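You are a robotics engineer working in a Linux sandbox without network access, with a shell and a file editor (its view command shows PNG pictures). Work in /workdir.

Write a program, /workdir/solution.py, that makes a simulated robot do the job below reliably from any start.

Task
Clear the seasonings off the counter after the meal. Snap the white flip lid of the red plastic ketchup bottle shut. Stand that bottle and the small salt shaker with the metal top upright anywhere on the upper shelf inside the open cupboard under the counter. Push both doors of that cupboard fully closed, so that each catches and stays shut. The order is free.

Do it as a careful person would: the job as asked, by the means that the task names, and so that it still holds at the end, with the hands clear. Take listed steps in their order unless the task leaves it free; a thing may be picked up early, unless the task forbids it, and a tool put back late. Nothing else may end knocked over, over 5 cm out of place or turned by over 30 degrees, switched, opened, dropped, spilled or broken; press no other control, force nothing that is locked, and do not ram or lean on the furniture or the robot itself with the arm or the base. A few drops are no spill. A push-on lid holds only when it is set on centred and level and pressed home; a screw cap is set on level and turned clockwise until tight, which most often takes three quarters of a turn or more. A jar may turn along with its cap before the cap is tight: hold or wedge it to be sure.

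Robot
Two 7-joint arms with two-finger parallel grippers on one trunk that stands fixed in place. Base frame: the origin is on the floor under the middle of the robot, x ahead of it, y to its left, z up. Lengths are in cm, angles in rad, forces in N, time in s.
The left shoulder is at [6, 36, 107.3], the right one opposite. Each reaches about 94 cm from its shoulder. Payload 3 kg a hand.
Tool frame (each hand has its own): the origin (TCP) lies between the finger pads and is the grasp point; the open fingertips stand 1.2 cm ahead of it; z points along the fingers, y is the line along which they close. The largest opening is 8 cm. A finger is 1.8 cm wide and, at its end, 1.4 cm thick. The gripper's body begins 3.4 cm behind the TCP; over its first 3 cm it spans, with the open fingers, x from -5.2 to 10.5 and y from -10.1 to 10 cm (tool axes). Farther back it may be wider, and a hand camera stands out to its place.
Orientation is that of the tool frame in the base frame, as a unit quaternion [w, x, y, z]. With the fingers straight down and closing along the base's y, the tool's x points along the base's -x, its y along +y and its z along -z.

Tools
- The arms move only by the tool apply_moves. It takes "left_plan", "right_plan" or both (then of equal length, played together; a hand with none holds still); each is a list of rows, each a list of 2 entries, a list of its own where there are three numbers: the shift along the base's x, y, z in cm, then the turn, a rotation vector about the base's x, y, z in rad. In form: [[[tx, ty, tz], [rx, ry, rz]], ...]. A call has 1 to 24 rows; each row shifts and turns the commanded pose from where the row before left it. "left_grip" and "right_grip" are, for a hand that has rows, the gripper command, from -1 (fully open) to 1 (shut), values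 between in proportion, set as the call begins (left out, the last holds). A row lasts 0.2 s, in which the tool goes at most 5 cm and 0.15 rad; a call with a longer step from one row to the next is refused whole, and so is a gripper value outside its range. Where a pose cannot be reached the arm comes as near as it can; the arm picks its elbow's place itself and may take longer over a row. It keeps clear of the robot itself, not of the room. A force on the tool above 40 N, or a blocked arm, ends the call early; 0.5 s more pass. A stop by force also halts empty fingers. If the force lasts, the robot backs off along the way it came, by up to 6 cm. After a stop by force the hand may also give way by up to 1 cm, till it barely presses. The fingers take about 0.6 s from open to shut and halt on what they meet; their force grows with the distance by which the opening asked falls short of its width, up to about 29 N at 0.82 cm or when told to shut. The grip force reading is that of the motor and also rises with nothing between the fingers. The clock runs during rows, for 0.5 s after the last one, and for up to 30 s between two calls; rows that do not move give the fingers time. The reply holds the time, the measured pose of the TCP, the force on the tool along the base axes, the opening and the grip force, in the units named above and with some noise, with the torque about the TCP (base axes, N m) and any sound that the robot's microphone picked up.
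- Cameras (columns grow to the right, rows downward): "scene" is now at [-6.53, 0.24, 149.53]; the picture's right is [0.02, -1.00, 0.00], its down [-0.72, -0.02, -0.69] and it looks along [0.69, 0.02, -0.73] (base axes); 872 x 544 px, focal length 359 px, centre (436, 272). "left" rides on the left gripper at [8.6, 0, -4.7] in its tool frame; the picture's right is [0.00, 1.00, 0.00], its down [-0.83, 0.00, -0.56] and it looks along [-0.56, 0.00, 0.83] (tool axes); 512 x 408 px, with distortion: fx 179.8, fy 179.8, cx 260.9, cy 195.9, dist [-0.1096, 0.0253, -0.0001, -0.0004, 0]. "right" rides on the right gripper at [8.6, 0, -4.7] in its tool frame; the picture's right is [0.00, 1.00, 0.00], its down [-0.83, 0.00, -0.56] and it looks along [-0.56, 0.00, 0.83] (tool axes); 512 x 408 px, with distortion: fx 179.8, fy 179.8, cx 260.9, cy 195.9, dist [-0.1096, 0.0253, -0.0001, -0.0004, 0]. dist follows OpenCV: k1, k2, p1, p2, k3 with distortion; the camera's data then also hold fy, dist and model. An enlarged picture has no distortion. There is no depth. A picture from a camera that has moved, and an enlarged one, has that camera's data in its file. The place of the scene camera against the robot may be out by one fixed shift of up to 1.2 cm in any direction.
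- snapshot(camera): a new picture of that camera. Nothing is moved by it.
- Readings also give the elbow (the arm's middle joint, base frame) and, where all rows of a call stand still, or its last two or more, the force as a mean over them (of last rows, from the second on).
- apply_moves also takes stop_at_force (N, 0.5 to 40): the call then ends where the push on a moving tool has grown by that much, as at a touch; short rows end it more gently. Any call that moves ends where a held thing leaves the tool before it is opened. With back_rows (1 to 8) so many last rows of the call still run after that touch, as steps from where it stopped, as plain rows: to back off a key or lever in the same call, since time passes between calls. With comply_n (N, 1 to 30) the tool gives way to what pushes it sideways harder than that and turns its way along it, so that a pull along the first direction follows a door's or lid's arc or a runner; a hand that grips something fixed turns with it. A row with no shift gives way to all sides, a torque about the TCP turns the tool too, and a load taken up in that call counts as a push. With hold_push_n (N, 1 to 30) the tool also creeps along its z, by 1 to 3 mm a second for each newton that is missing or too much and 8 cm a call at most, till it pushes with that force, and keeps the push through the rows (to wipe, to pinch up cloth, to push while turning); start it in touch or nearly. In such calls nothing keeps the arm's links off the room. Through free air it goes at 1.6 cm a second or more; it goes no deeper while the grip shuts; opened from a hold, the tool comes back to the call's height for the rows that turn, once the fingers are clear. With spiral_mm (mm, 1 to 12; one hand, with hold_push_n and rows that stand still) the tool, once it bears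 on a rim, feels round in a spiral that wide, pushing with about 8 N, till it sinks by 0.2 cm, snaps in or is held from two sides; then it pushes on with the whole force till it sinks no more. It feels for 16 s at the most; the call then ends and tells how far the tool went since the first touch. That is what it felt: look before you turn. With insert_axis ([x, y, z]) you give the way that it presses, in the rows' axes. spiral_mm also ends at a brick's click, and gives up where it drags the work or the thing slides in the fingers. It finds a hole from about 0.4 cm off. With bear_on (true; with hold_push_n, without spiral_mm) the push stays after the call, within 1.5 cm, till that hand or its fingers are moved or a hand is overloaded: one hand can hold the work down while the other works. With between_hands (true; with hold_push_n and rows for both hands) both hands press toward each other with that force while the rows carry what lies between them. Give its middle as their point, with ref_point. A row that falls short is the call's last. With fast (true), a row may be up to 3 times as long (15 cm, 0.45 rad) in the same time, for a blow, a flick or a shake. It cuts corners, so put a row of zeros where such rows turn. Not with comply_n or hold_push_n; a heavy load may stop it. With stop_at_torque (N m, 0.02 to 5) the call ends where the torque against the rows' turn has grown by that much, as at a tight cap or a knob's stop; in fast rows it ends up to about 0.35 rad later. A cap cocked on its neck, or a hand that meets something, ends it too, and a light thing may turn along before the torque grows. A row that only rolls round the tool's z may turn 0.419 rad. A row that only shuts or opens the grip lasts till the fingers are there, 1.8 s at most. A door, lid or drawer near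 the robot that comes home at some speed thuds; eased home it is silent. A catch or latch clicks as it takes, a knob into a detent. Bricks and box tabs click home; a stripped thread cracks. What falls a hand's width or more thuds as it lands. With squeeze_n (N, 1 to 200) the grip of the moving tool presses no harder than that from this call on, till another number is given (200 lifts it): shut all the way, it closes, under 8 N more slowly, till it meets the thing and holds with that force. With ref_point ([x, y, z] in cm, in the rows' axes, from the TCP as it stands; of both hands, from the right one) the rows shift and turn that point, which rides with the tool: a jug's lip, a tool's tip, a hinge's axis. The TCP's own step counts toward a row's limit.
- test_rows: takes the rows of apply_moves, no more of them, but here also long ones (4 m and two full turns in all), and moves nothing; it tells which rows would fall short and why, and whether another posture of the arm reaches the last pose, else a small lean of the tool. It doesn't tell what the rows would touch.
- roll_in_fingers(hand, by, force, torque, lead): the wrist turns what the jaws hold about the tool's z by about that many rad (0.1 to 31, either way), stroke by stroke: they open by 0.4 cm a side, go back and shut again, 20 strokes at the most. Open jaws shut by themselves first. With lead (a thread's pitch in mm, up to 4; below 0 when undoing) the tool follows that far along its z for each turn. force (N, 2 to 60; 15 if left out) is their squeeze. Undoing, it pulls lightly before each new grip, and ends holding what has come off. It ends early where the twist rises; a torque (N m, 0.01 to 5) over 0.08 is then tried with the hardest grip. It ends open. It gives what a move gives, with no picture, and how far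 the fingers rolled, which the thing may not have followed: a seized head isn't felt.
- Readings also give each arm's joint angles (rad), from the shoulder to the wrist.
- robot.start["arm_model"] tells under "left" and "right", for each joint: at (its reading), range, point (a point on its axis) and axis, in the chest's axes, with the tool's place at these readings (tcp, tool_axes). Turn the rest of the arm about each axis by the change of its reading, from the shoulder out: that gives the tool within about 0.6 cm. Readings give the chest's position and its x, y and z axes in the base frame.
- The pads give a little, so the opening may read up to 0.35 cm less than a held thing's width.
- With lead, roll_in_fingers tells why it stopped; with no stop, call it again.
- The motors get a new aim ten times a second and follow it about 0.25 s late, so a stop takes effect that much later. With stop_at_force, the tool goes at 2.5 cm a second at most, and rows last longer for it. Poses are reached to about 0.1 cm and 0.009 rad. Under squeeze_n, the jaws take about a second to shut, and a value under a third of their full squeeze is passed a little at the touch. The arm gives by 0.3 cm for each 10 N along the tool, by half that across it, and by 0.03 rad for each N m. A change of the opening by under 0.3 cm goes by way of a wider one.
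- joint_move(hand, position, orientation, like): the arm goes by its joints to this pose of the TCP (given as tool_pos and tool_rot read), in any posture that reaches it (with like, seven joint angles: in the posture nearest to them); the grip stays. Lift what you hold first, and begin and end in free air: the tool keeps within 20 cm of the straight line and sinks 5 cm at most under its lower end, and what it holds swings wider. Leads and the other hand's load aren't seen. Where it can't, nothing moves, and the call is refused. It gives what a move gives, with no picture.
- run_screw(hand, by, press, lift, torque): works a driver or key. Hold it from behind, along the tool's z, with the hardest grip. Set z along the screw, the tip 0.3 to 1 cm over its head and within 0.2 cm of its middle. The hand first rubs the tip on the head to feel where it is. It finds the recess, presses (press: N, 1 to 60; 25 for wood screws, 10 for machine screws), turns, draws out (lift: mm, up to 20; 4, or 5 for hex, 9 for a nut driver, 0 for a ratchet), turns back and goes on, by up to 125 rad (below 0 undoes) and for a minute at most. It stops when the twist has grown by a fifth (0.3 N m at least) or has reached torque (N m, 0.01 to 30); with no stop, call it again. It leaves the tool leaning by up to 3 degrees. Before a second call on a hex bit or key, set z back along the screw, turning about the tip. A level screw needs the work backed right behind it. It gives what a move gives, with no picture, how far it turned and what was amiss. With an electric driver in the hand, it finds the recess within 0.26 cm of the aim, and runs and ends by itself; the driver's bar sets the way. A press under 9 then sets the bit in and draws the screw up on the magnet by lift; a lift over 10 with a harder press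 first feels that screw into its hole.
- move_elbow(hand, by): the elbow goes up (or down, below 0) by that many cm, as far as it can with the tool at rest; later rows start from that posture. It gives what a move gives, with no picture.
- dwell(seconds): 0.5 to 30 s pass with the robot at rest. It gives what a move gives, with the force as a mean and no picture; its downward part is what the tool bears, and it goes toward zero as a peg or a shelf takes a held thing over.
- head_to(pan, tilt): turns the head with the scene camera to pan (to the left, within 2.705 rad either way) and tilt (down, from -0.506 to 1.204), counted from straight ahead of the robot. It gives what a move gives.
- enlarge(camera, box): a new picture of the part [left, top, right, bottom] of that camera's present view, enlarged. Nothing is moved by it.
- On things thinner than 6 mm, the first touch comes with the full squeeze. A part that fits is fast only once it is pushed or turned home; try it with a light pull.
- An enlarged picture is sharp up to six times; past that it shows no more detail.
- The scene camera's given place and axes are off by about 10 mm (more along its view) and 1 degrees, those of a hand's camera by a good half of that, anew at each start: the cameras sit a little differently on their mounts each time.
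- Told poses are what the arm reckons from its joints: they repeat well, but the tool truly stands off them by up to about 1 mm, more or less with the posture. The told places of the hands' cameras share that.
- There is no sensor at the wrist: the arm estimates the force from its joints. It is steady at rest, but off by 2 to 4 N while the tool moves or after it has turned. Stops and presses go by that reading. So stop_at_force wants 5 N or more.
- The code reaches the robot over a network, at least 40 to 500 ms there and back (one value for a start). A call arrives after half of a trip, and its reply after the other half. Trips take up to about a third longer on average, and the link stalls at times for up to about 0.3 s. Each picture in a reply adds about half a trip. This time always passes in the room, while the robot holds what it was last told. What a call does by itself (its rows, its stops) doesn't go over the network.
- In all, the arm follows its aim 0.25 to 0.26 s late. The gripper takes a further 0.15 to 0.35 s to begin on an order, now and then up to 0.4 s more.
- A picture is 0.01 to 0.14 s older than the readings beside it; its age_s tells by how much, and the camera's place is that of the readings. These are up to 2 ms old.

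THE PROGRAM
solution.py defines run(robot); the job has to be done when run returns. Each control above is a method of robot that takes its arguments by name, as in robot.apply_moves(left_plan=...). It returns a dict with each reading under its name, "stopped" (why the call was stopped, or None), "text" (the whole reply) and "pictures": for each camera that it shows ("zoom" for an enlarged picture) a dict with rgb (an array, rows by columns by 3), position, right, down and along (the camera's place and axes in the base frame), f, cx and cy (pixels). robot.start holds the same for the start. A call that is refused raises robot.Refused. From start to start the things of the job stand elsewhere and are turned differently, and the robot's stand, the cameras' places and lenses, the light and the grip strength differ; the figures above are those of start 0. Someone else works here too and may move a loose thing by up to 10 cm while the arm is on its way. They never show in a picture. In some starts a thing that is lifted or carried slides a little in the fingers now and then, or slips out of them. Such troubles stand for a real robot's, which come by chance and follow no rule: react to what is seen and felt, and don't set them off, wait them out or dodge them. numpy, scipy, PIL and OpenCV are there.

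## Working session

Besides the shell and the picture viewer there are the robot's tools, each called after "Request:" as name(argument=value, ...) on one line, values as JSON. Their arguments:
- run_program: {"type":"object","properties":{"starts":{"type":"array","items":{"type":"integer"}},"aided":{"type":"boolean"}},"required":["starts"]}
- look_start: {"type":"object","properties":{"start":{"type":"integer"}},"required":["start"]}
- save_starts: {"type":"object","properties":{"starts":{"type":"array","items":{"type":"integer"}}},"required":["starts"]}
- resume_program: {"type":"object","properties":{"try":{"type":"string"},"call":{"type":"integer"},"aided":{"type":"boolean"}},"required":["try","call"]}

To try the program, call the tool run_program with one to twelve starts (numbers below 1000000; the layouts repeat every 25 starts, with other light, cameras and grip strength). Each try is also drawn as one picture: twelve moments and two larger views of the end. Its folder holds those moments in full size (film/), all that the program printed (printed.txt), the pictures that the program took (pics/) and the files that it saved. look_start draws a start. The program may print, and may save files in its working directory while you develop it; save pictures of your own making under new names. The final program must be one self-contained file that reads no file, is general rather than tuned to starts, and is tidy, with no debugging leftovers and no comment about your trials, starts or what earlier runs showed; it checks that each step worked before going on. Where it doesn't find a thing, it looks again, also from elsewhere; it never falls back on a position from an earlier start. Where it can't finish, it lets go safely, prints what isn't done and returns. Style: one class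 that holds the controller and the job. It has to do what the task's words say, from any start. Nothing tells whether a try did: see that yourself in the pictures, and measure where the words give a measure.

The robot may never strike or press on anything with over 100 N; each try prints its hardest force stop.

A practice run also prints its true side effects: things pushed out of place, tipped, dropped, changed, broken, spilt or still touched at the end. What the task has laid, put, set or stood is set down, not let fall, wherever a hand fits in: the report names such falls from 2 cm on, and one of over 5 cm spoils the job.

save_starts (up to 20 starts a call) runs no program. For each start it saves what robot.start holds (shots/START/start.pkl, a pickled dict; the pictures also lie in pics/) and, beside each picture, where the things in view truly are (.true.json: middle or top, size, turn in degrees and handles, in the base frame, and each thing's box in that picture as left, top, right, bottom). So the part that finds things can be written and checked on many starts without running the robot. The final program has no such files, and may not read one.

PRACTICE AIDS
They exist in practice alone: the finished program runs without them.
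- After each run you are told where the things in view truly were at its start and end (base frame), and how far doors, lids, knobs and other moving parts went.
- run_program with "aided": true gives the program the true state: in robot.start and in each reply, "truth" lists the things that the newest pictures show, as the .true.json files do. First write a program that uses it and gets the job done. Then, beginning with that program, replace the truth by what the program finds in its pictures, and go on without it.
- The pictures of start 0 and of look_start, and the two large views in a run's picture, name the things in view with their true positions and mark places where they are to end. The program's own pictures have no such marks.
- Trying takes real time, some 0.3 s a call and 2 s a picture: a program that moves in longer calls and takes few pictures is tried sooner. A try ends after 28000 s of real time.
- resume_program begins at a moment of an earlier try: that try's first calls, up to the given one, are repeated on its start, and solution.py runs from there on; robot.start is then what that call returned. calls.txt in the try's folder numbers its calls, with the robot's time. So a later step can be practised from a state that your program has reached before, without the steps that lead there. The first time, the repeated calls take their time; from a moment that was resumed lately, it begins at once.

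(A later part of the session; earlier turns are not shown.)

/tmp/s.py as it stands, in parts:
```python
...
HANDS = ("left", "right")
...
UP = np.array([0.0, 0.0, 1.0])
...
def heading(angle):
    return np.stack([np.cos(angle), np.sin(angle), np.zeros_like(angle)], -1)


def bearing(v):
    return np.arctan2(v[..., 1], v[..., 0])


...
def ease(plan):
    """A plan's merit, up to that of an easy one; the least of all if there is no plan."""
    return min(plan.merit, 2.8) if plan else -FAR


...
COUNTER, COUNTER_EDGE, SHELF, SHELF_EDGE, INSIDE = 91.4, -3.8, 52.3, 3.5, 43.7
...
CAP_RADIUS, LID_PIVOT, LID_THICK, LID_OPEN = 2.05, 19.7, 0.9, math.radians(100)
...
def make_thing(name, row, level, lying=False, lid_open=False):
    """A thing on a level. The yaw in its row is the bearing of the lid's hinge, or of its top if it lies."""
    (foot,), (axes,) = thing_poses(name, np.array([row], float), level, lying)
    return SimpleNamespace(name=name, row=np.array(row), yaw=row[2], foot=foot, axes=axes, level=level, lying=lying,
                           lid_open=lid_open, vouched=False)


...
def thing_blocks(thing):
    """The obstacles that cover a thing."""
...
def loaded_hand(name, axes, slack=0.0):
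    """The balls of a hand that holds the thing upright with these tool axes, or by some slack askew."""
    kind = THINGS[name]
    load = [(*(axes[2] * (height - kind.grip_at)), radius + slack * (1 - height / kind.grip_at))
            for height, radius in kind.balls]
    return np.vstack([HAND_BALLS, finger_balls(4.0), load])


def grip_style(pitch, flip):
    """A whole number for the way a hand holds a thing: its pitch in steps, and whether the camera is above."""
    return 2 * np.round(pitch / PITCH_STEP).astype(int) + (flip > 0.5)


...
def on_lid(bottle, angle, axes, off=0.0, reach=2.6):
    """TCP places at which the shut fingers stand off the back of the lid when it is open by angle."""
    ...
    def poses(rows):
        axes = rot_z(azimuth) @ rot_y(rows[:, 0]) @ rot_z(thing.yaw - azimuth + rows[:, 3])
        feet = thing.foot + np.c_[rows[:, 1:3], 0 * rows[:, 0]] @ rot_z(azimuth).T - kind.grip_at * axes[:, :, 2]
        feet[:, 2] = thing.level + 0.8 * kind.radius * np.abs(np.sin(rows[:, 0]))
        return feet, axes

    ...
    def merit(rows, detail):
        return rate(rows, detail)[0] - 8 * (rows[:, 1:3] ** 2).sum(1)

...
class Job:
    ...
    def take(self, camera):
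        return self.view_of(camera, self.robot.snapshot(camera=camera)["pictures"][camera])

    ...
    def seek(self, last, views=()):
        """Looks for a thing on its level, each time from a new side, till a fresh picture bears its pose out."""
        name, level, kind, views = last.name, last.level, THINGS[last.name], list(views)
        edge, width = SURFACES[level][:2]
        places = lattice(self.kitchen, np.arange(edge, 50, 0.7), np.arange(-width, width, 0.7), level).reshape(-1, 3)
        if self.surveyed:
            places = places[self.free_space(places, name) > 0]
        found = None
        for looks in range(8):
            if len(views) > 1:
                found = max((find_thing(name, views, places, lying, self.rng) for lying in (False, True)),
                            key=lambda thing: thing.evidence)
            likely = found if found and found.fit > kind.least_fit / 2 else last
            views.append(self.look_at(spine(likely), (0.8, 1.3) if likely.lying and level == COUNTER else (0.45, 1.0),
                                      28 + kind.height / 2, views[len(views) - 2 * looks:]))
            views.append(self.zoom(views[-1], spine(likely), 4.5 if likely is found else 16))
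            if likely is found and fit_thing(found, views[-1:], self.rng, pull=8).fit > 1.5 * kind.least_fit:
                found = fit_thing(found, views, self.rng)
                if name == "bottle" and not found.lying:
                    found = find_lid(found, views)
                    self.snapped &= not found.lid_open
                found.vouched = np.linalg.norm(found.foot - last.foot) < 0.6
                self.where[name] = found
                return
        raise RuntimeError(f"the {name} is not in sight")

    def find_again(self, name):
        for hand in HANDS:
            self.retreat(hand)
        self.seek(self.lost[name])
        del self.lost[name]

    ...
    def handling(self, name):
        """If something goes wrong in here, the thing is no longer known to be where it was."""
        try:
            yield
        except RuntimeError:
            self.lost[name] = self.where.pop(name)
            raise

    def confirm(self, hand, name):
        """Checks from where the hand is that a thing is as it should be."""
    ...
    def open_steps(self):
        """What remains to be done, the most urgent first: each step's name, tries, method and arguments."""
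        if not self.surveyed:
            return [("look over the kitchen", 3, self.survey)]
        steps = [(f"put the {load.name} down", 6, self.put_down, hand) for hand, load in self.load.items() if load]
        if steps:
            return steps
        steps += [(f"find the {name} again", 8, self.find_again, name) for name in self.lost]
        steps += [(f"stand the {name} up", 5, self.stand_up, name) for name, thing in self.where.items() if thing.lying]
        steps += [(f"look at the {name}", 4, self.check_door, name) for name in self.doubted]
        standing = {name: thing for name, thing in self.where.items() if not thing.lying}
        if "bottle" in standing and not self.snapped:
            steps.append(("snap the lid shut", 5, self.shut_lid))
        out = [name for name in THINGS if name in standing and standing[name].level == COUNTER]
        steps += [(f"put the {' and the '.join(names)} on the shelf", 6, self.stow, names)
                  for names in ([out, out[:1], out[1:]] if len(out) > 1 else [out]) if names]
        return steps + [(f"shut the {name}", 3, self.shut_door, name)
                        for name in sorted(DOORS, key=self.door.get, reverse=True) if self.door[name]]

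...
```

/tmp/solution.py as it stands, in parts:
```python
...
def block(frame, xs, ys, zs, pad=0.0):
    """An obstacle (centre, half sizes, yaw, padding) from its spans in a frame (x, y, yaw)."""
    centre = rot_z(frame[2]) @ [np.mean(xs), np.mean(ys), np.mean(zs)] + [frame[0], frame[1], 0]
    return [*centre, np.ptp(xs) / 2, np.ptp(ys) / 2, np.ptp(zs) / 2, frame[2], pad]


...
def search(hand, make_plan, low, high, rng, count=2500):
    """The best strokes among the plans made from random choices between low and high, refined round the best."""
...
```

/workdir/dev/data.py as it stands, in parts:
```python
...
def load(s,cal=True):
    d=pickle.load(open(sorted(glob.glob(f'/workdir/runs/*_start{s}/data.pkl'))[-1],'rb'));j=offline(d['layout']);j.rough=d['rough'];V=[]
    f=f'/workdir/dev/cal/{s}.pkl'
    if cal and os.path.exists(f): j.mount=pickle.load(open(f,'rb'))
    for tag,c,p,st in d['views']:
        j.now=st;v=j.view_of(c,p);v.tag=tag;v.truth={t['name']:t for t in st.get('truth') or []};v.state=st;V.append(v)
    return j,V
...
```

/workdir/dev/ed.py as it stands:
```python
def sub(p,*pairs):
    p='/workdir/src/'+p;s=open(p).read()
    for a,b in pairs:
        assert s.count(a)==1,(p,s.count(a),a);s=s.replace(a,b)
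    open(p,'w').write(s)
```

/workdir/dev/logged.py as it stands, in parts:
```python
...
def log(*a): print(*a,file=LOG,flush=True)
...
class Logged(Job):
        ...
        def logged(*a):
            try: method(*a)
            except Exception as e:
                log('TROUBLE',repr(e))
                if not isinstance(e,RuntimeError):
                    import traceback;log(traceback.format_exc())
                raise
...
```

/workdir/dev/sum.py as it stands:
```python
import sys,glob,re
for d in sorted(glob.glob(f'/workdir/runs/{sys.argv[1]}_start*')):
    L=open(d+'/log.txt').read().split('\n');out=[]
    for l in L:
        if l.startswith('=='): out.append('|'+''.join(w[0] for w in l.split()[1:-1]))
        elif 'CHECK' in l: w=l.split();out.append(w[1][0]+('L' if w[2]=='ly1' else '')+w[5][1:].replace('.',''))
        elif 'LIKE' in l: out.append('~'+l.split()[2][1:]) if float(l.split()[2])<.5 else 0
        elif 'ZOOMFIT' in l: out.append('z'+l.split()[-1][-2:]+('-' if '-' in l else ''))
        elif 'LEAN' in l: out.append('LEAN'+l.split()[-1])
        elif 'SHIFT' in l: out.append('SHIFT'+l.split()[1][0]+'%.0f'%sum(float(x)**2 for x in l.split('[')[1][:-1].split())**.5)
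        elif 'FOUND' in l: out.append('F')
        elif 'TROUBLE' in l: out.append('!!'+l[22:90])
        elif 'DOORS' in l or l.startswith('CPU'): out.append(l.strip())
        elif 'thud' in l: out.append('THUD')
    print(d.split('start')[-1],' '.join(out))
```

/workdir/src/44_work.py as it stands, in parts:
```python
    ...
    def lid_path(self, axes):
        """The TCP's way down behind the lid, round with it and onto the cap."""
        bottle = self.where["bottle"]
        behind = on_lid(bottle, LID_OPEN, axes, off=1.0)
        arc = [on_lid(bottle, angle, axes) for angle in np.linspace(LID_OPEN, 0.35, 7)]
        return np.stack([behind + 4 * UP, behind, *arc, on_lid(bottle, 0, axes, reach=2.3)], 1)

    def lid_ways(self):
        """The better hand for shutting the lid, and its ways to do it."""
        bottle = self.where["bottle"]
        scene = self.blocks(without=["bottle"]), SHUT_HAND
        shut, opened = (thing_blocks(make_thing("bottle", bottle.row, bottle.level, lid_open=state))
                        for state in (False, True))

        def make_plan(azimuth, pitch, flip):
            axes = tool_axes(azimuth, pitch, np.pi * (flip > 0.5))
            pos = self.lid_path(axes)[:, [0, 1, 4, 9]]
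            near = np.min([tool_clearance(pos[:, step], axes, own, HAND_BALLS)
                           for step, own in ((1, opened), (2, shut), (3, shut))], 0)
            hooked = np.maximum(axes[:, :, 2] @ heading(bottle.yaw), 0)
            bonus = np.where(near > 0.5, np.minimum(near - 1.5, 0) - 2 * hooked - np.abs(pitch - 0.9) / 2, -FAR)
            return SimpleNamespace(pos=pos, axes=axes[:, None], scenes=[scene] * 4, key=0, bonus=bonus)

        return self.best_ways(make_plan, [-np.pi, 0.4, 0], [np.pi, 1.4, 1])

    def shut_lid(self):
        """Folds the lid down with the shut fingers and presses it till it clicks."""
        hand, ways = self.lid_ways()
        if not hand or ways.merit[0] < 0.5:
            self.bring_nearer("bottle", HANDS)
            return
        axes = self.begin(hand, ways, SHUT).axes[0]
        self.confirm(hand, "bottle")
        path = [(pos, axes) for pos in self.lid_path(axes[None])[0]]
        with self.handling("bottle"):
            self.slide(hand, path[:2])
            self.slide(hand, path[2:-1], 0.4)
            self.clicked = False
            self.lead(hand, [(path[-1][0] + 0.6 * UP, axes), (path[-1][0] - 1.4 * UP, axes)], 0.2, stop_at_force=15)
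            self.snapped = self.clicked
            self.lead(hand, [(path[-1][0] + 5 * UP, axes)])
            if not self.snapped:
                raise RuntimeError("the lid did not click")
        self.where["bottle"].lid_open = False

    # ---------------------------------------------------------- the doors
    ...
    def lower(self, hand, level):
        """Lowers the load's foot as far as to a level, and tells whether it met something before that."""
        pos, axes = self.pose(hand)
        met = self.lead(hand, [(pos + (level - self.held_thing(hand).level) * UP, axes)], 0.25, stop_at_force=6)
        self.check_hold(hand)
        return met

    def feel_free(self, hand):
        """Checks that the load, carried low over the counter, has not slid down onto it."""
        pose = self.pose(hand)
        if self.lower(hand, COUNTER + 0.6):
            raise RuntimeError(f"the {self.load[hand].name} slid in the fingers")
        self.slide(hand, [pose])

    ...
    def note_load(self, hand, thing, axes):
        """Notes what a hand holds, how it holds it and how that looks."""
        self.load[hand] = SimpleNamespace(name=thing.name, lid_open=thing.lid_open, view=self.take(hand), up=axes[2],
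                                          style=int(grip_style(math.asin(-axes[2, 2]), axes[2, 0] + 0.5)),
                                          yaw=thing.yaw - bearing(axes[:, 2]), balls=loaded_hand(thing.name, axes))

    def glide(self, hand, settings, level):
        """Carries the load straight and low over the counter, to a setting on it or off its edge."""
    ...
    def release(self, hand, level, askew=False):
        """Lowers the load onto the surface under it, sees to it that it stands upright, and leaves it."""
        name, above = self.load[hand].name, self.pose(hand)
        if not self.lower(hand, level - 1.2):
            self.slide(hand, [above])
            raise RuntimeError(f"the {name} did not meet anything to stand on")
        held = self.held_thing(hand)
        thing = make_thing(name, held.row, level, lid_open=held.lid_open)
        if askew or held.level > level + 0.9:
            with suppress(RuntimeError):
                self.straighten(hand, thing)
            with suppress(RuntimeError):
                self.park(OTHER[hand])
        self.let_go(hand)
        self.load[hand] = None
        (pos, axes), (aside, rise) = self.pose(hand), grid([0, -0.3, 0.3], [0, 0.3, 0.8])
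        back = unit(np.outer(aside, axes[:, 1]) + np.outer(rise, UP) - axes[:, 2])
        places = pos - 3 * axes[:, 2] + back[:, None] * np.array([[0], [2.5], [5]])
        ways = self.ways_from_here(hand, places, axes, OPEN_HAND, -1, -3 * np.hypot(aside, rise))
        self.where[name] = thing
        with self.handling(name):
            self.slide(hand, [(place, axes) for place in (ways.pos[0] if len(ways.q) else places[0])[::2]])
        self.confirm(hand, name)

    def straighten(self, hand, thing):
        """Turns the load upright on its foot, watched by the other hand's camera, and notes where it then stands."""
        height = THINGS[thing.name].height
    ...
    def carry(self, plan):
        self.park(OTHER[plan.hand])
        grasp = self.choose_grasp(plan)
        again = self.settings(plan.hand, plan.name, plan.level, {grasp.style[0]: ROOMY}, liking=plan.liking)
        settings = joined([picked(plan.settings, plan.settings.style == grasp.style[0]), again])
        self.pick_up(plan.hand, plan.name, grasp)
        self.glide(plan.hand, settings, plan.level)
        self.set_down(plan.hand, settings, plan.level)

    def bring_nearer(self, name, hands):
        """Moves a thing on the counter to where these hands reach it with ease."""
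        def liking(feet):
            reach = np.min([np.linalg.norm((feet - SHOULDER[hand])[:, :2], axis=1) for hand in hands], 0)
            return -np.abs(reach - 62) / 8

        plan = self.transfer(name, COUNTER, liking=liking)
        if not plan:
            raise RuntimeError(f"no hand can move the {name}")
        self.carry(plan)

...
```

```bash
cd /workdir && cp -r src dev/src_v6 && cat > /tmp/e.py <<'EOF'
exec(open('/workdir/dev/ed.py').read())
sub('44_work.py',
('''        """The TCP's way down behind the lid, round with it and onto the cap."""
        bottle = self.where["bottle"]
        behind = on_lid(bottle, LID_OPEN, axes, off=1.0)
        arc = [on_lid(bottle, angle, axes) for angle in np.linspace(LID_OPEN, 0.35, 7)]
        return np.stack([behind + 4 * UP, behind, *arc, on_lid(bottle, 0, axes, reach=2.3)], 1)
''','''        """The TCP's way onto the cap: down behind an open lid and round with it, or in over one that is down."""
        bottle = self.where["bottle"]
        if not bottle.lid_open:
            home = on_lid(bottle, 0, axes, reach=2.0)
            return np.stack([home + 2 * UP - 5 * axes[:, :, 2], home + 2 * UP, home + 1.5 * UP, home], 1)
        behind = on_lid(bottle, LID_OPEN, axes, off=1.0)
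        arc = [on_lid(bottle, angle, axes) for angle in np.linspace(LID_OPEN, 0.35, 7)]
        return np.stack([behind + 4 * UP, behind, *arc, on_lid(bottle, 0, axes, reach=2.3)], 1)
'''),
('''        shut, opened = (thing_blocks(make_thing("bottle", bottle.row, bottle.level, lid_open=state))
                        for state in (False, True))
''','''        shut = thing_blocks(make_thing("bottle", bottle.row, bottle.level))
'''),
('''            pos = self.lid_path(axes)[:, [0, 1, 4, 9]]
''','''            pos = self.lid_path(axes)[:, [0, 1, 4, 9] if bottle.lid_open else slice(None)]
'''),
('''((1, opened), (2, shut), (3, shut))], 0)
            hooked = np.maximum(axes[:, :, 2] @ heading(bottle.yaw), 0)
''','''((1, thing_blocks(bottle)), (2, shut), (3, shut))], 0)
            hooked = np.maximum(axes[:, :, 2] @ heading(bottle.yaw), 0) * bottle.lid_open
'''),
('''[-np.pi, 0.4, 0], [np.pi, 1.4, 1])''','''[-np.pi, 0.4 if bottle.lid_open else 0.05, 0], [np.pi, 1.4, 1])'''),
('''        """Folds the lid down with the shut fingers and presses it till it clicks."""
        hand, ways = self.lid_ways()
        if not hand or ways.merit[0] < 0.5:
''','''        """Folds the lid down with the shut fingers and presses it till it clicks or is felt to be home already."""
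        bottle, (hand, ways) = self.where["bottle"], self.lid_ways()
        if not hand or (ways.merit[0] < 0.5 and bottle.level == COUNTER):
'''),
('''            self.clicked = False
            self.lead(hand, [(path[-1][0] + 0.6 * UP, axes), (path[-1][0] - 1.4 * UP, axes)], 0.2, stop_at_force=15)
            self.snapped = self.clicked
            self.lead(hand, [(path[-1][0] + 5 * UP, axes)])
            if not self.snapped:
                raise RuntimeError("the lid did not click")
        self.where["bottle"].lid_open = False
''','''            self.clicked, home = False, path[-1][0]
            firm = self.lead(hand, [(home + 0.6 * UP, axes), (home - 1.4 * UP, axes)], 0.2, stop_at_force=15)
            flush = firm and not bottle.lid_open and abs(self.pose(hand)[0][2] - home[2]) < 0.3
            self.snapped = self.clicked or flush
            self.lead(hand, [(home + 5 * UP, axes)] if bottle.lid_open else path[1::-1])
            if not self.snapped:
                raise RuntimeError("the lid did not click")
        bottle.lid_open = False
'''),
('''        """Checks that the load, carried low over the counter, has not slid down onto it."""
        pose = self.pose(hand)
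        if self.lower(hand, COUNTER + 0.6):
''','''        """Checks that the load, carried low over the surface it came from, has not slid down onto it."""
        pose = self.pose(hand)
        if self.lower(hand, self.load[hand].level + 0.6):
'''),
('''        self.load[hand] = SimpleNamespace(name=thing.name, lid_open=thing.lid_open, view=self.take(hand), up=axes[2],
                                          style=int(grip_style(math.asin(-axes[2, 2]), axes[2, 0] + 0.5)),
                                          yaw=thing.yaw - bearing(axes[:, 2]), balls=loaded_hand(thing.name, axes))
''','''        self.load[hand] = SimpleNamespace(name=thing.name, level=thing.level, lid_open=thing.lid_open, up=axes[2],
                                          style=int(grip_style(math.asin(-axes[2, 2]), axes[2, 0] + 0.5)),
                                          yaw=thing.yaw - bearing(axes[:, 2]), balls=loaded_hand(thing.name, axes),
                                          view=self.take(hand))
'''),
('''places[0])[::2]])
        self.confirm(hand, name)
''','''places[0])[::2]])
            if name == "bottle" and (askew or held.level > level + 0.25):
                raise RuntimeError("the bottle shifted in the fingers, which may have lifted its lid")
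        self.confirm(hand, name)
'''),
('''        self.glide(plan.hand, settings, plan.level)
''','''        if self.load[plan.hand].level == COUNTER:
            self.glide(plan.hand, settings, plan.level)
'''),
('''"""Moves a thing on the counter to where these hands reach it with ease."""''','''"""Moves a thing to a place on the counter that these hands reach with ease."""'''),
)
sub('42_look.py',
('''                    self.snapped &= not found.lid_open
''',''),
('''    def find_again(self, name):
        for hand in HANDS:
''','''    def find_again(self, name):
        """Looks for a thing that is not where it was; a bottle's lid then has to be pressed anew."""
        self.snapped &= name != "bottle"
        for hand in HANDS:
'''))
sub('48_run.py',('"snap the lid shut", 5','"snap the lid shut", 8'))
EOF
python3 /tmp/e.py && cat src/*.py | awk 'length>120' ; cat src/*.py > /tmp/s.py && python3 -c "import ast;ast.parse(open('/tmp/s.py').read())" && sed -n 1,50p src/44_work.py
cat > dev/t_lid.py <<'EOF'
exec(open('/workdir/dev/logged.py').read())
class Forced(Logged):
    once=False
    def shut_lid(s):
        lead=s.lead
        def l(hand,poses,pace=1.5,**o):
            r=lead(hand,poses,pace,**o)
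            if o.get('stop_at_force')==15: log('   PRESS open',s.where['bottle'].lid_open,'z',s.where['bottle'].level,'dz %.2f'%(s.pose(hand)[0][2]-poses[0][0][2]+.6),'click',s.clicked,'pitch %.2f'%math.asin(-s.pose(hand)[1][2,2]))
            return r
        s.lead=l
        try: Logged.shut_lid(s)
        finally: del s.lead
    def lid_ways(s):
        h,w=Logged.lid_ways(s);log('   LIDWAYS',h,w and (len(w.q),w.merit[0],w.room[0]));return h,w
    def release(s,hand,level,askew=False):
        n=s.load[hand].name
        Logged.release(s,hand,level,askew)
        if n=='bottle' and level==SHELF and not s.once:
            s.once=True
            with s.handling(n): raise RuntimeError('forced recheck')
def run(robot): Forced(robot).run()
EOF
echo "exec(open('/workdir/dev/t_lid.py').read())" > solution.py
```

```text
    # ---------------------------------------------------------- the lid
    def lid_path(self, axes):
        """The TCP's way onto the cap: down behind an open lid and round with it, or in over one that is down."""
        bottle = self.where["bottle"]
        if not bottle.lid_open:
            home = on_lid(bottle, 0, axes, reach=2.0)
            return np.stack([home + 2 * UP - 5 * axes[:, :, 2], home + 2 * UP, home + 1.5 * UP, home], 1)
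        behind = on_lid(bottle, LID_OPEN, axes, off=1.0)
        arc = [on_lid(bottle, angle, axes) for angle in np.linspace(LID_OPEN, 0.35, 7)]
        return np.stack([behind + 4 * UP, behind, *arc, on_lid(bottle, 0, axes, reach=2.3)], 1)

    def lid_ways(self):
        """The better hand for shutting the lid, and its ways to do it."""
        bottle = self.where["bottle"]
        scene = self.blocks(without=["bottle"]), SHUT_HAND
        shut = thing_blocks(make_thing("bottle", bottle.row, bottle.level))

        def make_plan(azimuth, pitch, flip):
            axes = tool_axes(azimuth, pitch, np.pi * (flip > 0.5))
            pos = self.lid_path(axes)[:, [0, 1, 4, 9] if bottle.lid_open else slice(None)]
            near = np.min([tool_clearance(pos[:, step], axes, own, HAND_BALLS)
                           for step, own in ((1, thing_blocks(bottle)), (2, shut), (3, shut))], 0)
            hooked = np.maximum(axes[:, :, 2] @ heading(bottle.yaw), 0) * bottle.lid_open
            bonus = np.where(near > 0.5, np.minimum(near - 1.5, 0) - 2 * hooked - np.abs(pitch - 0.9) / 2, -FAR)
            return SimpleNamespace(pos=pos, axes=axes[:, None], scenes=[scene] * 4, key=0, bonus=bonus)

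        return self.best_ways(make_plan, [-np.pi, 0.4 if bottle.lid_open else 0.05, 0], [np.pi, 1.4, 1])

    def shut_lid(self):
        """Folds the lid down with the shut fingers and presses it till it clicks or is felt to be home already."""
        bottle, (hand, ways) = self.where["bottle"], self.lid_ways()
        if not hand or (ways.merit[0] < 0.5 and bottle.level == COUNTER):
            self.bring_nearer("bottle", HANDS)
            return
        axes = self.begin(hand, ways, SHUT).axes[0]
        self.confirm(hand, "bottle")
        path = [(pos, axes) for pos in self.lid_path(axes[None])[0]]
        with self.handling("bottle"):
            self.slide(hand, path[:2])
            self.slide(hand, path[2:-1], 0.4)
            self.clicked, home = False, path[-1][0]
            firm = self.lead(hand, [(home + 0.6 * UP, axes), (home - 1.4 * UP, axes)], 0.2, stop_at_force=15)
            flush = firm and not bottle.lid_open and abs(self.pose(hand)[0][2] - home[2]) < 0.3
            self.snapped = self.clicked or flush
            self.lead(hand, [(home + 5 * UP, axes)] if bottle.lid_open else path[1::-1])
            if not self.snapped:
                raise RuntimeError("the lid did not click")
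        bottle.lid_open = False

    # ---------------------------------------------------------- the doors
```

Request:
run_program(starts=[331,333,337,329], aided=true)

```text
start 331: the program ran to its end; ended at 453 s after 240 calls; force stops 0; side effects: none; picture: runs/039_start331/film.png
truly, at the start (base frame, cm): tomato ketchup bottle flip lid middle [85.0, 6.7, 113.0], turned to 100.0 degrees (shut 0.0, open 150.0); tomato ketchup bottle middle [83.7, 9.1, 101.2], turned -151.0 degrees; salt shaker middle [83.6, 23.3, 95.8], turned 56.0 degrees; left cupboard door middle [59.4, 35.5, 51.3], turned to 20.0 degrees (shut 0.0, open 108.0); right cupboard door middle [43.5, -33.0, 51.3], turned to 90.0 degrees (shut 0.0, open 108.0)
truly, at the end (base frame, cm): tomato ketchup bottle flip lid middle [76.1, -9.0, 72.3], turned to -0.0 degrees (shut 0.0, open 150.0); tomato ketchup bottle middle [76.0, -9.0, 62.0], turned 126.0 degrees; top cupboard shelf top [96.0, 11.7, 52.3], turned -90.0 degrees; salt shaker middle [74.4, -22.5, 56.7], turned 23.0 degrees; left cupboard door middle [67.2, 34.5, 51.3], turned to -0.0 degrees (shut 0.0, open 108.0); right cupboard door middle [67.2, -11.1, 51.3], turned to -0.0 degrees (shut 0.0, open 108.0)
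truly, parts that move: tomato ketchup bottle flip lid turns from 0 (shut) to 150 (open) degrees: 100 at the start, -0 to 100 on the way, -0 at the end; left cupboard door turns from 0 (shut) to 108 (open) degrees: 20 at the start, -0 to 20 on the way, -0 at the end; right cupboard door turns from 0 (shut) to 108 (open) degrees: 90 at the start, 0 to 90 on the way, -0 at the end; kitchen scale tare button slides from 0 (shut) to 2 (open) mm: -0 at the start, -0 to -0 on the way, -0 at the end; second drawer slides from 0 (shut) to 475 (open) mm: 0 at the start, 0 to 0 on the way, 0 at the end; third drawer slides from 0 (shut) to 475 (open) mm: 0 at the start, 0 to 0 on the way, 0 at the end; rear left burner knob turns from 0 (shut) to 165 (open) degrees: 0 at the start, 0 to 0 on the way, 0 at the end
Trouble while trying to put the bottle and the shaker on the shelf: the shaker slid in the fingers
Trouble while trying to put the bottle on the shelf: forced recheck
The job is done.

start 333: the program ran to its end; ended at 375 s after 208 calls; force stops 0; side effects: none; picture: runs/039_start333/film.png
truly, at the start (base frame, cm): tomato ketchup bottle flip lid middle [82.1, 3.0, 113.0], turned to 100.0 degrees (shut 0.0, open 150.0); tomato ketchup bottle middle [79.5, 2.3, 101.2], turned -75.0 degrees; top cupboard shelf top [101.0, -23.3, 52.3], turned -90.0 degrees; salt shaker middle [91.5, -28.9, 95.8], turned -166.0 degrees; left cupboard door middle [64.3, 0.5, 51.3], turned to 20.0 degrees (shut 0.0, open 108.0); right cupboard door middle [48.5, -68.0, 51.3], turned to 90.0 degrees (shut 0.0, open 108.0)
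truly, at the end (base frame, cm): tomato ketchup bottle flip lid middle [81.1, -40.6, 72.3], turned to -0.0 degrees (shut 0.0, open 150.0); tomato ketchup bottle middle [81.1, -40.7, 62.0], turned -99.0 degrees; salt shaker middle [79.0, -53.3, 56.7], turned 177.0 degrees; left cupboard door middle [72.2, -0.5, 51.3], turned to -0.0 degrees (shut 0.0, open 108.0); right cupboard door middle [72.2, -46.1, 51.3], turned to -0.0 degrees (shut 0.0, open 108.0)
truly, parts that move: tomato ketchup bottle flip lid turns from 0 (shut) to 150 (open) degrees: 100 at the start, -0 to 100 on the way, -0 at the end; left cupboard door turns from 0 (shut) to 108 (open) degrees: 20 at the start, -0 to 20 on the way, -0 at the end; right cupboard door turns from 0 (shut) to 108 (open) degrees: 90 at the start, 0 to 90 on the way, -0 at the end; kitchen scale tare button slides from 0 (shut) to 2 (open) mm: -0 at the start, -0 to -0 on the way, -0 at the end
Trouble while trying to put the bottle on the shelf: forced recheck
The job is done.

start 337: the program ran to its end; ended at 367 s after 201 calls; force stops 0; side effects: none; picture: runs/039_start337/film.png
truly, at the start (base frame, cm): tomato ketchup bottle flip lid middle [92.1, 24.6, 113.0], turned to 100.0 degrees (shut 0.0, open 150.0); tomato ketchup bottle middle [92.1, 21.9, 101.2], turned 1.0 degrees; salt shaker middle [79.4, 27.5, 95.8], turned -104.0 degrees; left cupboard door middle [59.3, 55.5, 51.3], turned to 20.0 degrees (shut 0.0, open 108.0); right cupboard door middle [43.5, -13.0, 51.3], turned to 90.0 degrees (shut 0.0, open 108.0)
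truly, at the end (base frame, cm): tomato ketchup bottle flip lid middle [76.3, 7.7, 72.3], turned to -0.0 degrees (shut 0.0, open 150.0); tomato ketchup bottle middle [76.3, 7.7, 62.0], turned 1.0 degrees; salt shaker middle [74.2, 20.9, 56.7], turned -91.0 degrees; left cupboard door middle [67.2, 54.5, 51.3], turned to -0.0 degrees (shut 0.0, open 108.0); right cupboard door middle [67.2, 8.9, 51.3], turned to -0.0 degrees (shut 0.0, open 108.0)
truly, parts that move: tomato ketchup bottle flip lid turns from 0 (shut) to 150 (open) degrees: 100 at the start, -0 to 100 on the way, -0 at the end; left cupboard door turns from 0 (shut) to 108 (open) degrees: 20 at the start, -0 to 20 on the way, -0 at the end; right cupboard door turns from 0 (shut) to 108 (open) degrees: 90 at the start, 0 to 90 on the way, -0 at the end; kitchen scale tare button slides from 0 (shut) to 2 (open) mm: -0 at the start, -0 to -0 on the way, -0 at the end; dial turns from 0 (shut) to 355 (open) degrees: 0 at the start, 0 to 0 on the way, 0 at the end
Trouble while trying to put the bottle on the shelf: forced recheck
The job is done.

start 329: the program ran to its end; ended at 412 s after 217 calls; force stops 0; side effects: none; picture: runs/039_start329/film.png
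truly, at the start (base frame, cm): tomato ketchup bottle flip lid middle [83.2, 48.9, 113.0], turned to 100.0 degrees (shut 0.0, open 150.0); tomato ketchup bottle middle [85.8, 48.4, 101.2], turned 78.0 degrees; salt shaker middle [76.8, 42.9, 95.8], turned 116.0 degrees; left cupboard door middle [45.1, 31.7, 51.3], turned to 20.0 degrees (shut 0.0, open 108.0); right cupboard door middle [82.4, -27.9, 51.3], turned to 90.0 degrees (shut 0.0, open 108.0)
truly, at the end (base frame, cm): tomato ketchup bottle flip lid middle [84.3, 16.4, 72.3], turned to -0.0 degrees (shut 0.0, open 150.0); tomato ketchup bottle middle [84.3, 16.4, 62.0], turned 70.0 degrees; salt shaker middle [75.2, 22.5, 56.7], turned 140.0 degrees; left cupboard door middle [51.4, 36.5, 51.3], turned to -0.0 degrees (shut 0.0, open 108.0); right cupboard door middle [83.6, 4.3, 51.3], turned to -0.0 degrees (shut 0.0, open 108.0)
truly, parts that move: tomato ketchup bottle flip lid turns from 0 (shut) to 150 (open) degrees: 100 at the start, -0 to 100 on the way, -0 at the end; left cupboard door turns from 0 (shut) to 108 (open) degrees: 20 at the start, -0 to 45.7 on the way, -0 at the end; right cupboard door turns from 0 (shut) to 108 (open) degrees: 90 at the start, 0 to 90 on the way, -0 at the end; kitchen scale tare button slides from 0 (shut) to 2 (open) mm: -0 at the start, -0 to -0 on the way, -0 at the end; dial turns from 0 (shut) to 355 (open) degrees: 0 at the start, 0 to 0 on the way, 0 at the end
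Trouble while trying to put the bottle on the shelf: forced recheck
The job is done.
```

```bash
cd /workdir && python3 dev/sum.py 039; grep -H "PRESS\|LIDWAYS\|FOUND bottle" runs/039*/log.txt | cut -c10-200
```

```text
329 |lotk b37 F s19 F |stls b35 |ptbatsots z17 s15 ~.37 ~.41 z20 s16 |ptbots b45 b42 !!forced recheck') |ftba b40 F |stls b38 |strd |stld |ctlh |ctrh CPU 67
331 |lotk b31 F s21 F |stls b16 |ptbatsots z22 s14 ~.06 !!the shaker slid in the fingers') |ptsd LEAN1.8 z19 s12 |ptbatsots z15 s16 ~.39 ~.48 z09 s07 |ptbots b40 b41 !!forced recheck') |ftba b32 F |stls b47 |strd |stld |ctlh |ctrh CPU 88
333 |lotk b44 F s24 F |stls b40 |ptbatsots z18 s20 z06 s07 |ptbots b36 b36 !!forced recheck') |ftba b26 F |stls b40 |strd |stld |ctlh |ctrh CPU 64
337 |lotk b35 F s19 F |stls b40 |ptbatsots z13 s12 z17 s17 |ptbots b33 b32 !!forced recheck') |ftba b37 F |stls b39 |strd |stld |ctlh |ctrh CPU 63
start329/log.txt:   FOUND bottle [85.53 48.39] yaw 73 91.4 lying False lid True vouched False
start329/log.txt:   LIDWAYS left (398, np.float64(3.9992126853037497), np.float64(4.0))
start329/log.txt:   PRESS open True z 91.4 dz -0.11 click True pitch 0.90
start329/log.txt:   FOUND bottle [83.99 16.38] yaw -112 52.3 lying False lid False vouched True
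start329/log.txt:   LIDWAYS left (2, np.float64(0.10613561705937219), np.float64(1.3098268508911133))
start329/log.txt:   PRESS open False z 52.3 dz -0.12 click False pitch 0.04
start331/log.txt:   FOUND bottle [83.79  9.09] yaw -150 91.4 lying False lid True vouched False
start331/log.txt:   LIDWAYS left (399, np.float64(3.712532922715138), np.float64(4.0))
start331/log.txt:   PRESS open True z 91.4 dz -0.04 click True pitch 0.41
start331/log.txt:   FOUND bottle [76.08 -9.09] yaw -56 52.3 lying False lid False vouched True
start331/log.txt:   LIDWAYS right (788, np.float64(2.6829392433166506), np.float64(3.1079392433166504))
start331/log.txt:   PRESS open False z 52.3 dz -0.11 click False pitch 0.05
start333/log.txt:   FOUND bottle [79.43  2.32] yaw -74 91.4 lying False lid True vouched False
start333/log.txt:   LIDWAYS left (397, np.float64(3.7727880257634596), np.float64(4.0))
start333/log.txt:   PRESS open True z 91.4 dz -0.08 click True pitch 0.44
start333/log.txt:   FOUND bottle [ 81.05 -40.59] yaw -102 52.3 lying False lid False vouched True
start333/log.txt:   LIDWAYS right (520, np.float64(2.0851437568664553), np.float64(3.135143756866455))
start333/log.txt:   PRESS open False z 52.3 dz -0.13 click False pitch 0.04
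start337/log.txt:   FOUND bottle [92.05 21.77] yaw -0 91.4 lying False lid True vouched False
start337/log.txt:   LIDWAYS left (400, np.float64(3.998215752306331), np.float64(4.0))
start337/log.txt:   PRESS open True z 91.4 dz -0.09 click True pitch 0.58
start337/log.txt:   FOUND bottle [76.16  7.65] yaw 6 52.3 lying False lid False vouched True
start337/log.txt:   LIDWAYS left (691, np.float64(2.533707332611084), np.float64(2.958707332611084))
start337/log.txt:   PRESS open False z 52.3 dz -0.18 click False pitch 0.04
```

```bash
cd /workdir && cat > /tmp/e.py <<'EOF'
exec(open('/workdir/dev/ed.py').read())
sub('44_work.py',
('''[home + 2 * UP - 5 * axes[:, :, 2], home + 2 * UP, home + 1.5 * UP, home]''','''[home + 1.4 * UP - 4 * axes[:, :, 2], home + 1.4 * UP, home + 1.2 * UP, home]'''),
('''abs(self.pose(hand)[0][2] - home[2]) < 0.3''','''-0.4 < self.pose(hand)[0][2] - home[2] < 0.08'''))
EOF
python3 /tmp/e.py; grep -n " 229\.0 s\| 29[0-2]\.[0-9] s\| 28[6-9]\.[0-9] s" runs/038_start331/calls.txt; sed -n 216,226p runs/038_start331/log.txt | cut -c1-120
cat > dev/t_lid2.py <<'EOF'
exec(open('/workdir/dev/t_lid.py').read())
class Inj(Forced):
    once=True
    def survey(s):
        old=pickle.load(open('/workdir/runs/038_start331/views.pkl','rb'))
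        s.mount,s.kitchen=old['mount'],old['kitchen'];s.door={'left door':np.radians(19.5),'right door':np.radians(92.4)}
        s.surveyed=True
        s.clutter={COUNTER:block(s.kitchen,(25,60),(-60,60),(COUNTER,COUNTER+4)),SHELF:block(s.kitchen,(12,60),(-45,45),(SHELF,SHELF+10))}
        s.where['shaker']=make_thing('shaker',[73.7,2.9,0],SHELF)
        p=s.pose('right')[0]
        s.lost['bottle']=make_thing('bottle',[75.7,9.5,0],COUNTER) if p[2]>COUNTER else make_thing('bottle',[75.4,-17.3,0],SHELF)
        s.snapped=True
    def open_steps(s):
        return [x for x in Forced.open_steps(s) if 'door' not in x[0] and 'shelf' not in x[0]]
def run(robot): Inj(robot).run()
EOF
echo "exec(open('/workdir/dev/t_lid2.py').read())" > solution.py
```

```text
133:133 229.0 s apply_moves
171:171 286.1 s apply_moves
172:172 287.0 s apply_moves
173:173 288.2 s apply_moves
174:174 290.4 s apply_moves
175:175 290.6 s snapshot
 284.2 apply r p[75.9, -17.48, 70.62] gap 5.51 F[2.9, -0.5, -0.2]   | b[75.4, -17.3, 62.0] tilt 0 s[73.7, 2.9, 56.7] til
 285.1 apply r p[76.14, -17.52, 70.51] gap 5.51 F[-1.3, 0.3, 0.2]   | b[75.4, -17.3, 62.0] tilt 0 s[73.7, 2.9, 56.7] til
 286.1 apply r p[76.13, -17.53, 70.5] gap 6.22 F[-0.9, -0.7, -0.1]   | b[75.4, -17.3, 62.0] tilt 0 s[73.7, 2.9, 56.7] ti
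 287.0 apply r p[76.0, -17.43, 70.27] gap 6.22 F[0.4, 0.9, -0.1]   | b[75.4, -17.3, 62.0] tilt 0 s[73.7, 2.9, 56.7] tilt
 288.2 apply r p[75.95, -17.48, 70.25] gap 7.99 F[-0.1, 1.5, -0.2]   | b[75.4, -17.3, 62.0] tilt 0 s[73.7, 2.9, 56.7] ti
 290.4 apply r p[68.22, -15.42, 70.24] gap 7.99 F[0.8, 0.6, -0.1]   | b[75.4, -17.3, 62.0] tilt 0 s[73.7, 2.9, 56.7] til
   PIC 50 right confirm
   CHECK bottle ly0 z52 fit 0.39 ev 20 d [-0.5   0.36 -0.04]
   FIND bottle ly0 n1 fit 0.44 ev 22 at [ 75.25 -17.09  -0.07]
== shut the right door 57
 294.7 apply r p[68.23, -15.42, 70.23] gap 0.0 F[1.2, 0.5, 0.5]   | b[75.4, -17.3, 62.0] tilt 0 s[73.7, 2.9, 56.7] tilt 
```

Request:
resume_program(try="038_start331", call=133, aided=true)

```text
start 331: the program ran to its end; ended at 269 s after 21 calls; force stops 0; side effects: none; picture: runs/040_start331/film.png
truly, at the start (base frame, cm): tomato ketchup bottle flip lid middle [85.0, 6.7, 113.0], turned to 100.0 degrees (shut 0.0, open 150.0); tomato ketchup bottle middle [83.7, 9.1, 101.2], turned -151.0 degrees; salt shaker middle [83.6, 23.3, 95.8], turned 56.0 degrees; left cupboard door middle [59.4, 35.5, 51.3], turned to 20.0 degrees (shut 0.0, open 108.0); right cupboard door middle [43.5, -33.0, 51.3], turned to 90.0 degrees (shut 0.0, open 108.0)
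truly, at the end (base frame, cm): tomato ketchup bottle flip lid middle [75.7, 9.6, 111.4], turned to -0.0 degrees (shut 0.0, open 150.0); tomato ketchup bottle middle [75.7, 9.5, 101.2], turned -154.0 degrees; left cupboard door middle [59.4, 35.5, 51.3], turned to 20.0 degrees (shut 0.0, open 108.0); right cupboard door middle [43.5, -33.0, 51.3], turned to 90.0 degrees (shut 0.0, open 108.0)
truly, parts that move: tomato ketchup bottle flip lid turns from 0 (shut) to 150 (open) degrees: 100 at the start, -0 to 100 on the way, -0 at the end; left cupboard door turns from 0 (shut) to 108 (open) degrees: 20 at the start, 20 to 20 on the way, 20 at the end; right cupboard door turns from 0 (shut) to 108 (open) degrees: 90 at the start, 90 to 90 on the way, 90 at the end; kitchen scale tare button slides from 0 (shut) to 2 (open) mm: -0 at the start, -0 to -0 on the way, -0 at the end
The job is done.
```

Request:
resume_program(try="038_start331", call=174, aided=true)

```text
start 331: the program ran to its end; ended at 333 s after 25 calls; force stops 0; side effects: none; picture: runs/041_start331/film.png
truly, at the start (base frame, cm): tomato ketchup bottle flip lid middle [85.0, 6.7, 113.0], turned to 100.0 degrees (shut 0.0, open 150.0); tomato ketchup bottle middle [83.7, 9.1, 101.2], turned -151.0 degrees; salt shaker middle [83.6, 23.3, 95.8], turned 56.0 degrees; left cupboard door middle [59.4, 35.5, 51.3], turned to 20.0 degrees (shut 0.0, open 108.0); right cupboard door middle [43.5, -33.0, 51.3], turned to 90.0 degrees (shut 0.0, open 108.0)
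truly, at the end (base frame, cm): tomato ketchup bottle flip lid middle [75.4, -17.3, 72.3], turned to -0.0 degrees (shut 0.0, open 150.0); tomato ketchup bottle middle [75.4, -17.3, 62.0], turned 95.0 degrees; salt shaker middle [73.7, 2.9, 56.7], turned 102.0 degrees; left cupboard door middle [59.4, 35.5, 51.3], turned to 20.0 degrees (shut 0.0, open 108.0); right cupboard door middle [43.5, -33.0, 51.3], turned to 90.0 degrees (shut 0.0, open 108.0)
truly, parts that move: tomato ketchup bottle flip lid turns from 0 (shut) to 150 (open) degrees: 100 at the start, -0 to 100 on the way, -0 at the end; left cupboard door turns from 0 (shut) to 108 (open) degrees: 20 at the start, 20 to 20 on the way, 20 at the end; right cupboard door turns from 0 (shut) to 108 (open) degrees: 90 at the start, 90 to 90 on the way, 90 at the end; kitchen scale tare button slides from 0 (shut) to 2 (open) mm: -0 at the start, -0 to -0 on the way, -0 at the end
The job is done.
```

```bash
cd /workdir && for d in runs/040* runs/041*; do grep -v "PIC\|joint" $d/log.txt | cut -c1-230; echo; done
```

```text
== look over the kitchen 1
   KITCHEN [66.23 12.23  0.  ] [19.5 92.4] {'left': array([-0.27,  0.19,  0.32, -0.01,  0.01, -0.01]), 'right': array([ 0.33,  0.19, -1.03, -0.  , -0.01,  0.01])}
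== find the bottle again 1
 231.9 apply r p[54.15, 3.94, 119.66] gap 7.99 F[1.1, 1.3, 1.9]   | b[75.7, 9.5, 101.2] tilt 0 s[73.7, 2.9, 56.7] tilt 0 [12.5, 20.0, 90.0]
   FIND bottle ly0 n2 fit 0.42 ev 72 at [75.89  9.68  1.98]
   FIND bottle ly1 n2 fit 0.25 ev 41 at [89.81 11.85  3.44]
   CHECK bottle ly0 z91 fit 0.40 ev 34 d [ 0.1  -0.04 -0.01]
   FOUND bottle [75.92  9.7 ] yaw 24 91.4 lying False lid False vouched True
== snap the lid shut 6
   LIDWAYS left (400, np.float64(3.9988585330631583), np.float64(4.0))
 256.3 apply l p[65.15, 25.29, 127.99] gap 0.0 F[-4.4, 0.4, -1.3]   | b[75.7, 9.5, 101.2] tilt 0 s[73.7, 2.9, 56.7] tilt 0 [12.5, 20.0, 90.0]
   CHECK bottle ly0 z91 fit 0.30 ev 23 d [-0.08  0.06  0.03]
   FIND bottle ly0 n1 fit 0.30 ev 22 at [75.77  9.68  2.39]
 260.7 apply l p[75.78, 9.78, 115.0] gap 0.0 F[-4.0, 1.2, 0.2]   | b[75.7, 9.5, 101.2] tilt 0 s[73.7, 2.9, 56.7] tilt 0 [12.5, 20.0, 90.0]
 261.5 apply l p[75.9, 9.78, 114.67] gap 0.0 F[-4.3, 0.3, 0.7]   | b[75.7, 9.5, 101.2] tilt 0 s[73.7, 2.9, 56.7] tilt 0 [12.5, 20.0, 90.0]
 265.0 apply l p[75.95, 9.79, 113.35] gap 0.0 F[1.7, 1.6, 0.7] click stopped in row 14 (left hand): the force on the tool changed by as muc | b[75.7, 9.5, 101.2] tilt 0 s[73.7, 2.9, 56.7] tilt 0 [-0.0, 20.0, 90.0]
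   PRESS open False z 91.4 dz -0.15 click True pitch 0.90
 266.6 apply l p[74.82, 11.96, 117.95] gap 0.0 F[0.7, 1.6, -1.9]   | b[75.7, 9.5, 101.2] tilt 0 s[73.7, 2.9, 56.7] tilt 0 [-0.0, 20.0, 90.0]
== clear the left hand 7
== clear the right hand 7
CPU 7

== look over the kitchen 1
   KITCHEN [66.23 12.23  0.  ] [19.5 92.4] {'left': array([-0.27,  0.19,  0.32, -0.01,  0.01, -0.01]), 'right': array([ 0.33,  0.19, -1.03, -0.  , -0.01,  0.01])}
== find the bottle again 1
 292.4 apply r p[59.75, -14.27, 74.77] gap 7.99 F[1.6, -0.3, -0.6]   | b[75.4, -17.3, 62.0] tilt 0 [12.2, 20.0, 90.0]
   FIND bottle ly0 n2 fit 0.35 ev 59 at [ 75.37 -17.21   3.23]
   FIND bottle ly1 n2 fit 0.10 ev 17 at [ 77.37 -17.17   3.1 ]
   CHECK bottle ly0 z52 fit 0.40 ev 35 d [ 0.1  -0.38 -0.02]
   FOUND bottle [ 75.46 -17.38] yaw 96 52.3 lying False lid False vouched True
== snap the lid shut 6
   LIDWAYS right (796, np.float64(3.280699443817139), np.float64(3.7056994438171387))
 309.5 apply r p[55.06, -1.21, 83.58] gap 0.0 F[2.0, 2.0, 1.6]   | b[75.4, -17.3, 62.0] tilt 0 s[73.7, 2.9, 56.7] tilt 0 [12.2, 20.0, 90.0]
   CHECK bottle ly0 z52 fit 0.42 ev 17 d [-0.19  0.17  0.03]
   FIND bottle ly0 n1 fit 0.46 ev 19 at [ 74.92 -17.24   0.35]
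 317.6 apply r p[74.4, -17.33, 75.25] gap 0.0 F[-1.0, -1.8, -0.5]   | b[75.4, -17.3, 62.0] tilt 0 [12.2, 20.0, 90.0]
 319.2 apply r p[74.32, -17.3, 75.08] gap 0.0 F[-0.7, -1.4, 0.4]   | b[75.4, -17.3, 62.0] tilt 0 [12.2, 20.0, 90.0]
 322.6 apply r p[74.46, -17.31, 73.75] gap 0.0 F[0.1, 1.7, -0.5] click stopped in row 14 (right hand): the force on the tool changed by as mu | b[75.4, -17.3, 62.0] tilt 0 [-0.0, 20.0, 90.0]
   PRESS open False z 52.3 dz -0.11 click True pitch 0.04
 324.4 apply r p[70.18, -17.03, 75.37] gap 0.0 F[2.7, 2.2, -1.2]   | b[75.4, -17.3, 62.0] tilt 0 [-0.0, 20.0, 90.0]
== clear the left hand 7
== clear the right hand 7
CPU 8
```

```bash
cd /workdir && cat > dev/t_lid3.py <<'EOF'
exec(open('/workdir/dev/t_lid.py').read())
class Back(Forced):
    def lid_ways(s):
        return (None,None) if s.where['bottle'].level==SHELF else Forced.lid_ways(s)
def run(robot): Back(robot).run()
EOF
echo "exec(open('/workdir/dev/t_lid3.py').read())" > solution.py
python3 - <<'EOF'
import glob,re
for f in sorted(glob.glob('/workdir/runs/0[23]*_start*/log.txt')):
    shut=False;mx=0
    for l in open(f):
        m=re.search(r'\| b\[.*\[(-?[\d.]+), (-?[\d.]+), (-?[\d.]+)\]\s*$',l)
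        if m:
            v=float(m.group(1))
            if v<.3: shut=True
            elif shut: mx=max(mx,v)
    if mx>.3: print(f,mx)
EOF
```

```text
/workdir/runs/021_start215/log.txt 0.4
/workdir/runs/022_start211/log.txt 0.4
/workdir/runs/032_start274/log.txt 0.4
/workdir/runs/033_start286/log.txt 0.7
/workdir/runs/038_start331/log.txt 12.7
```

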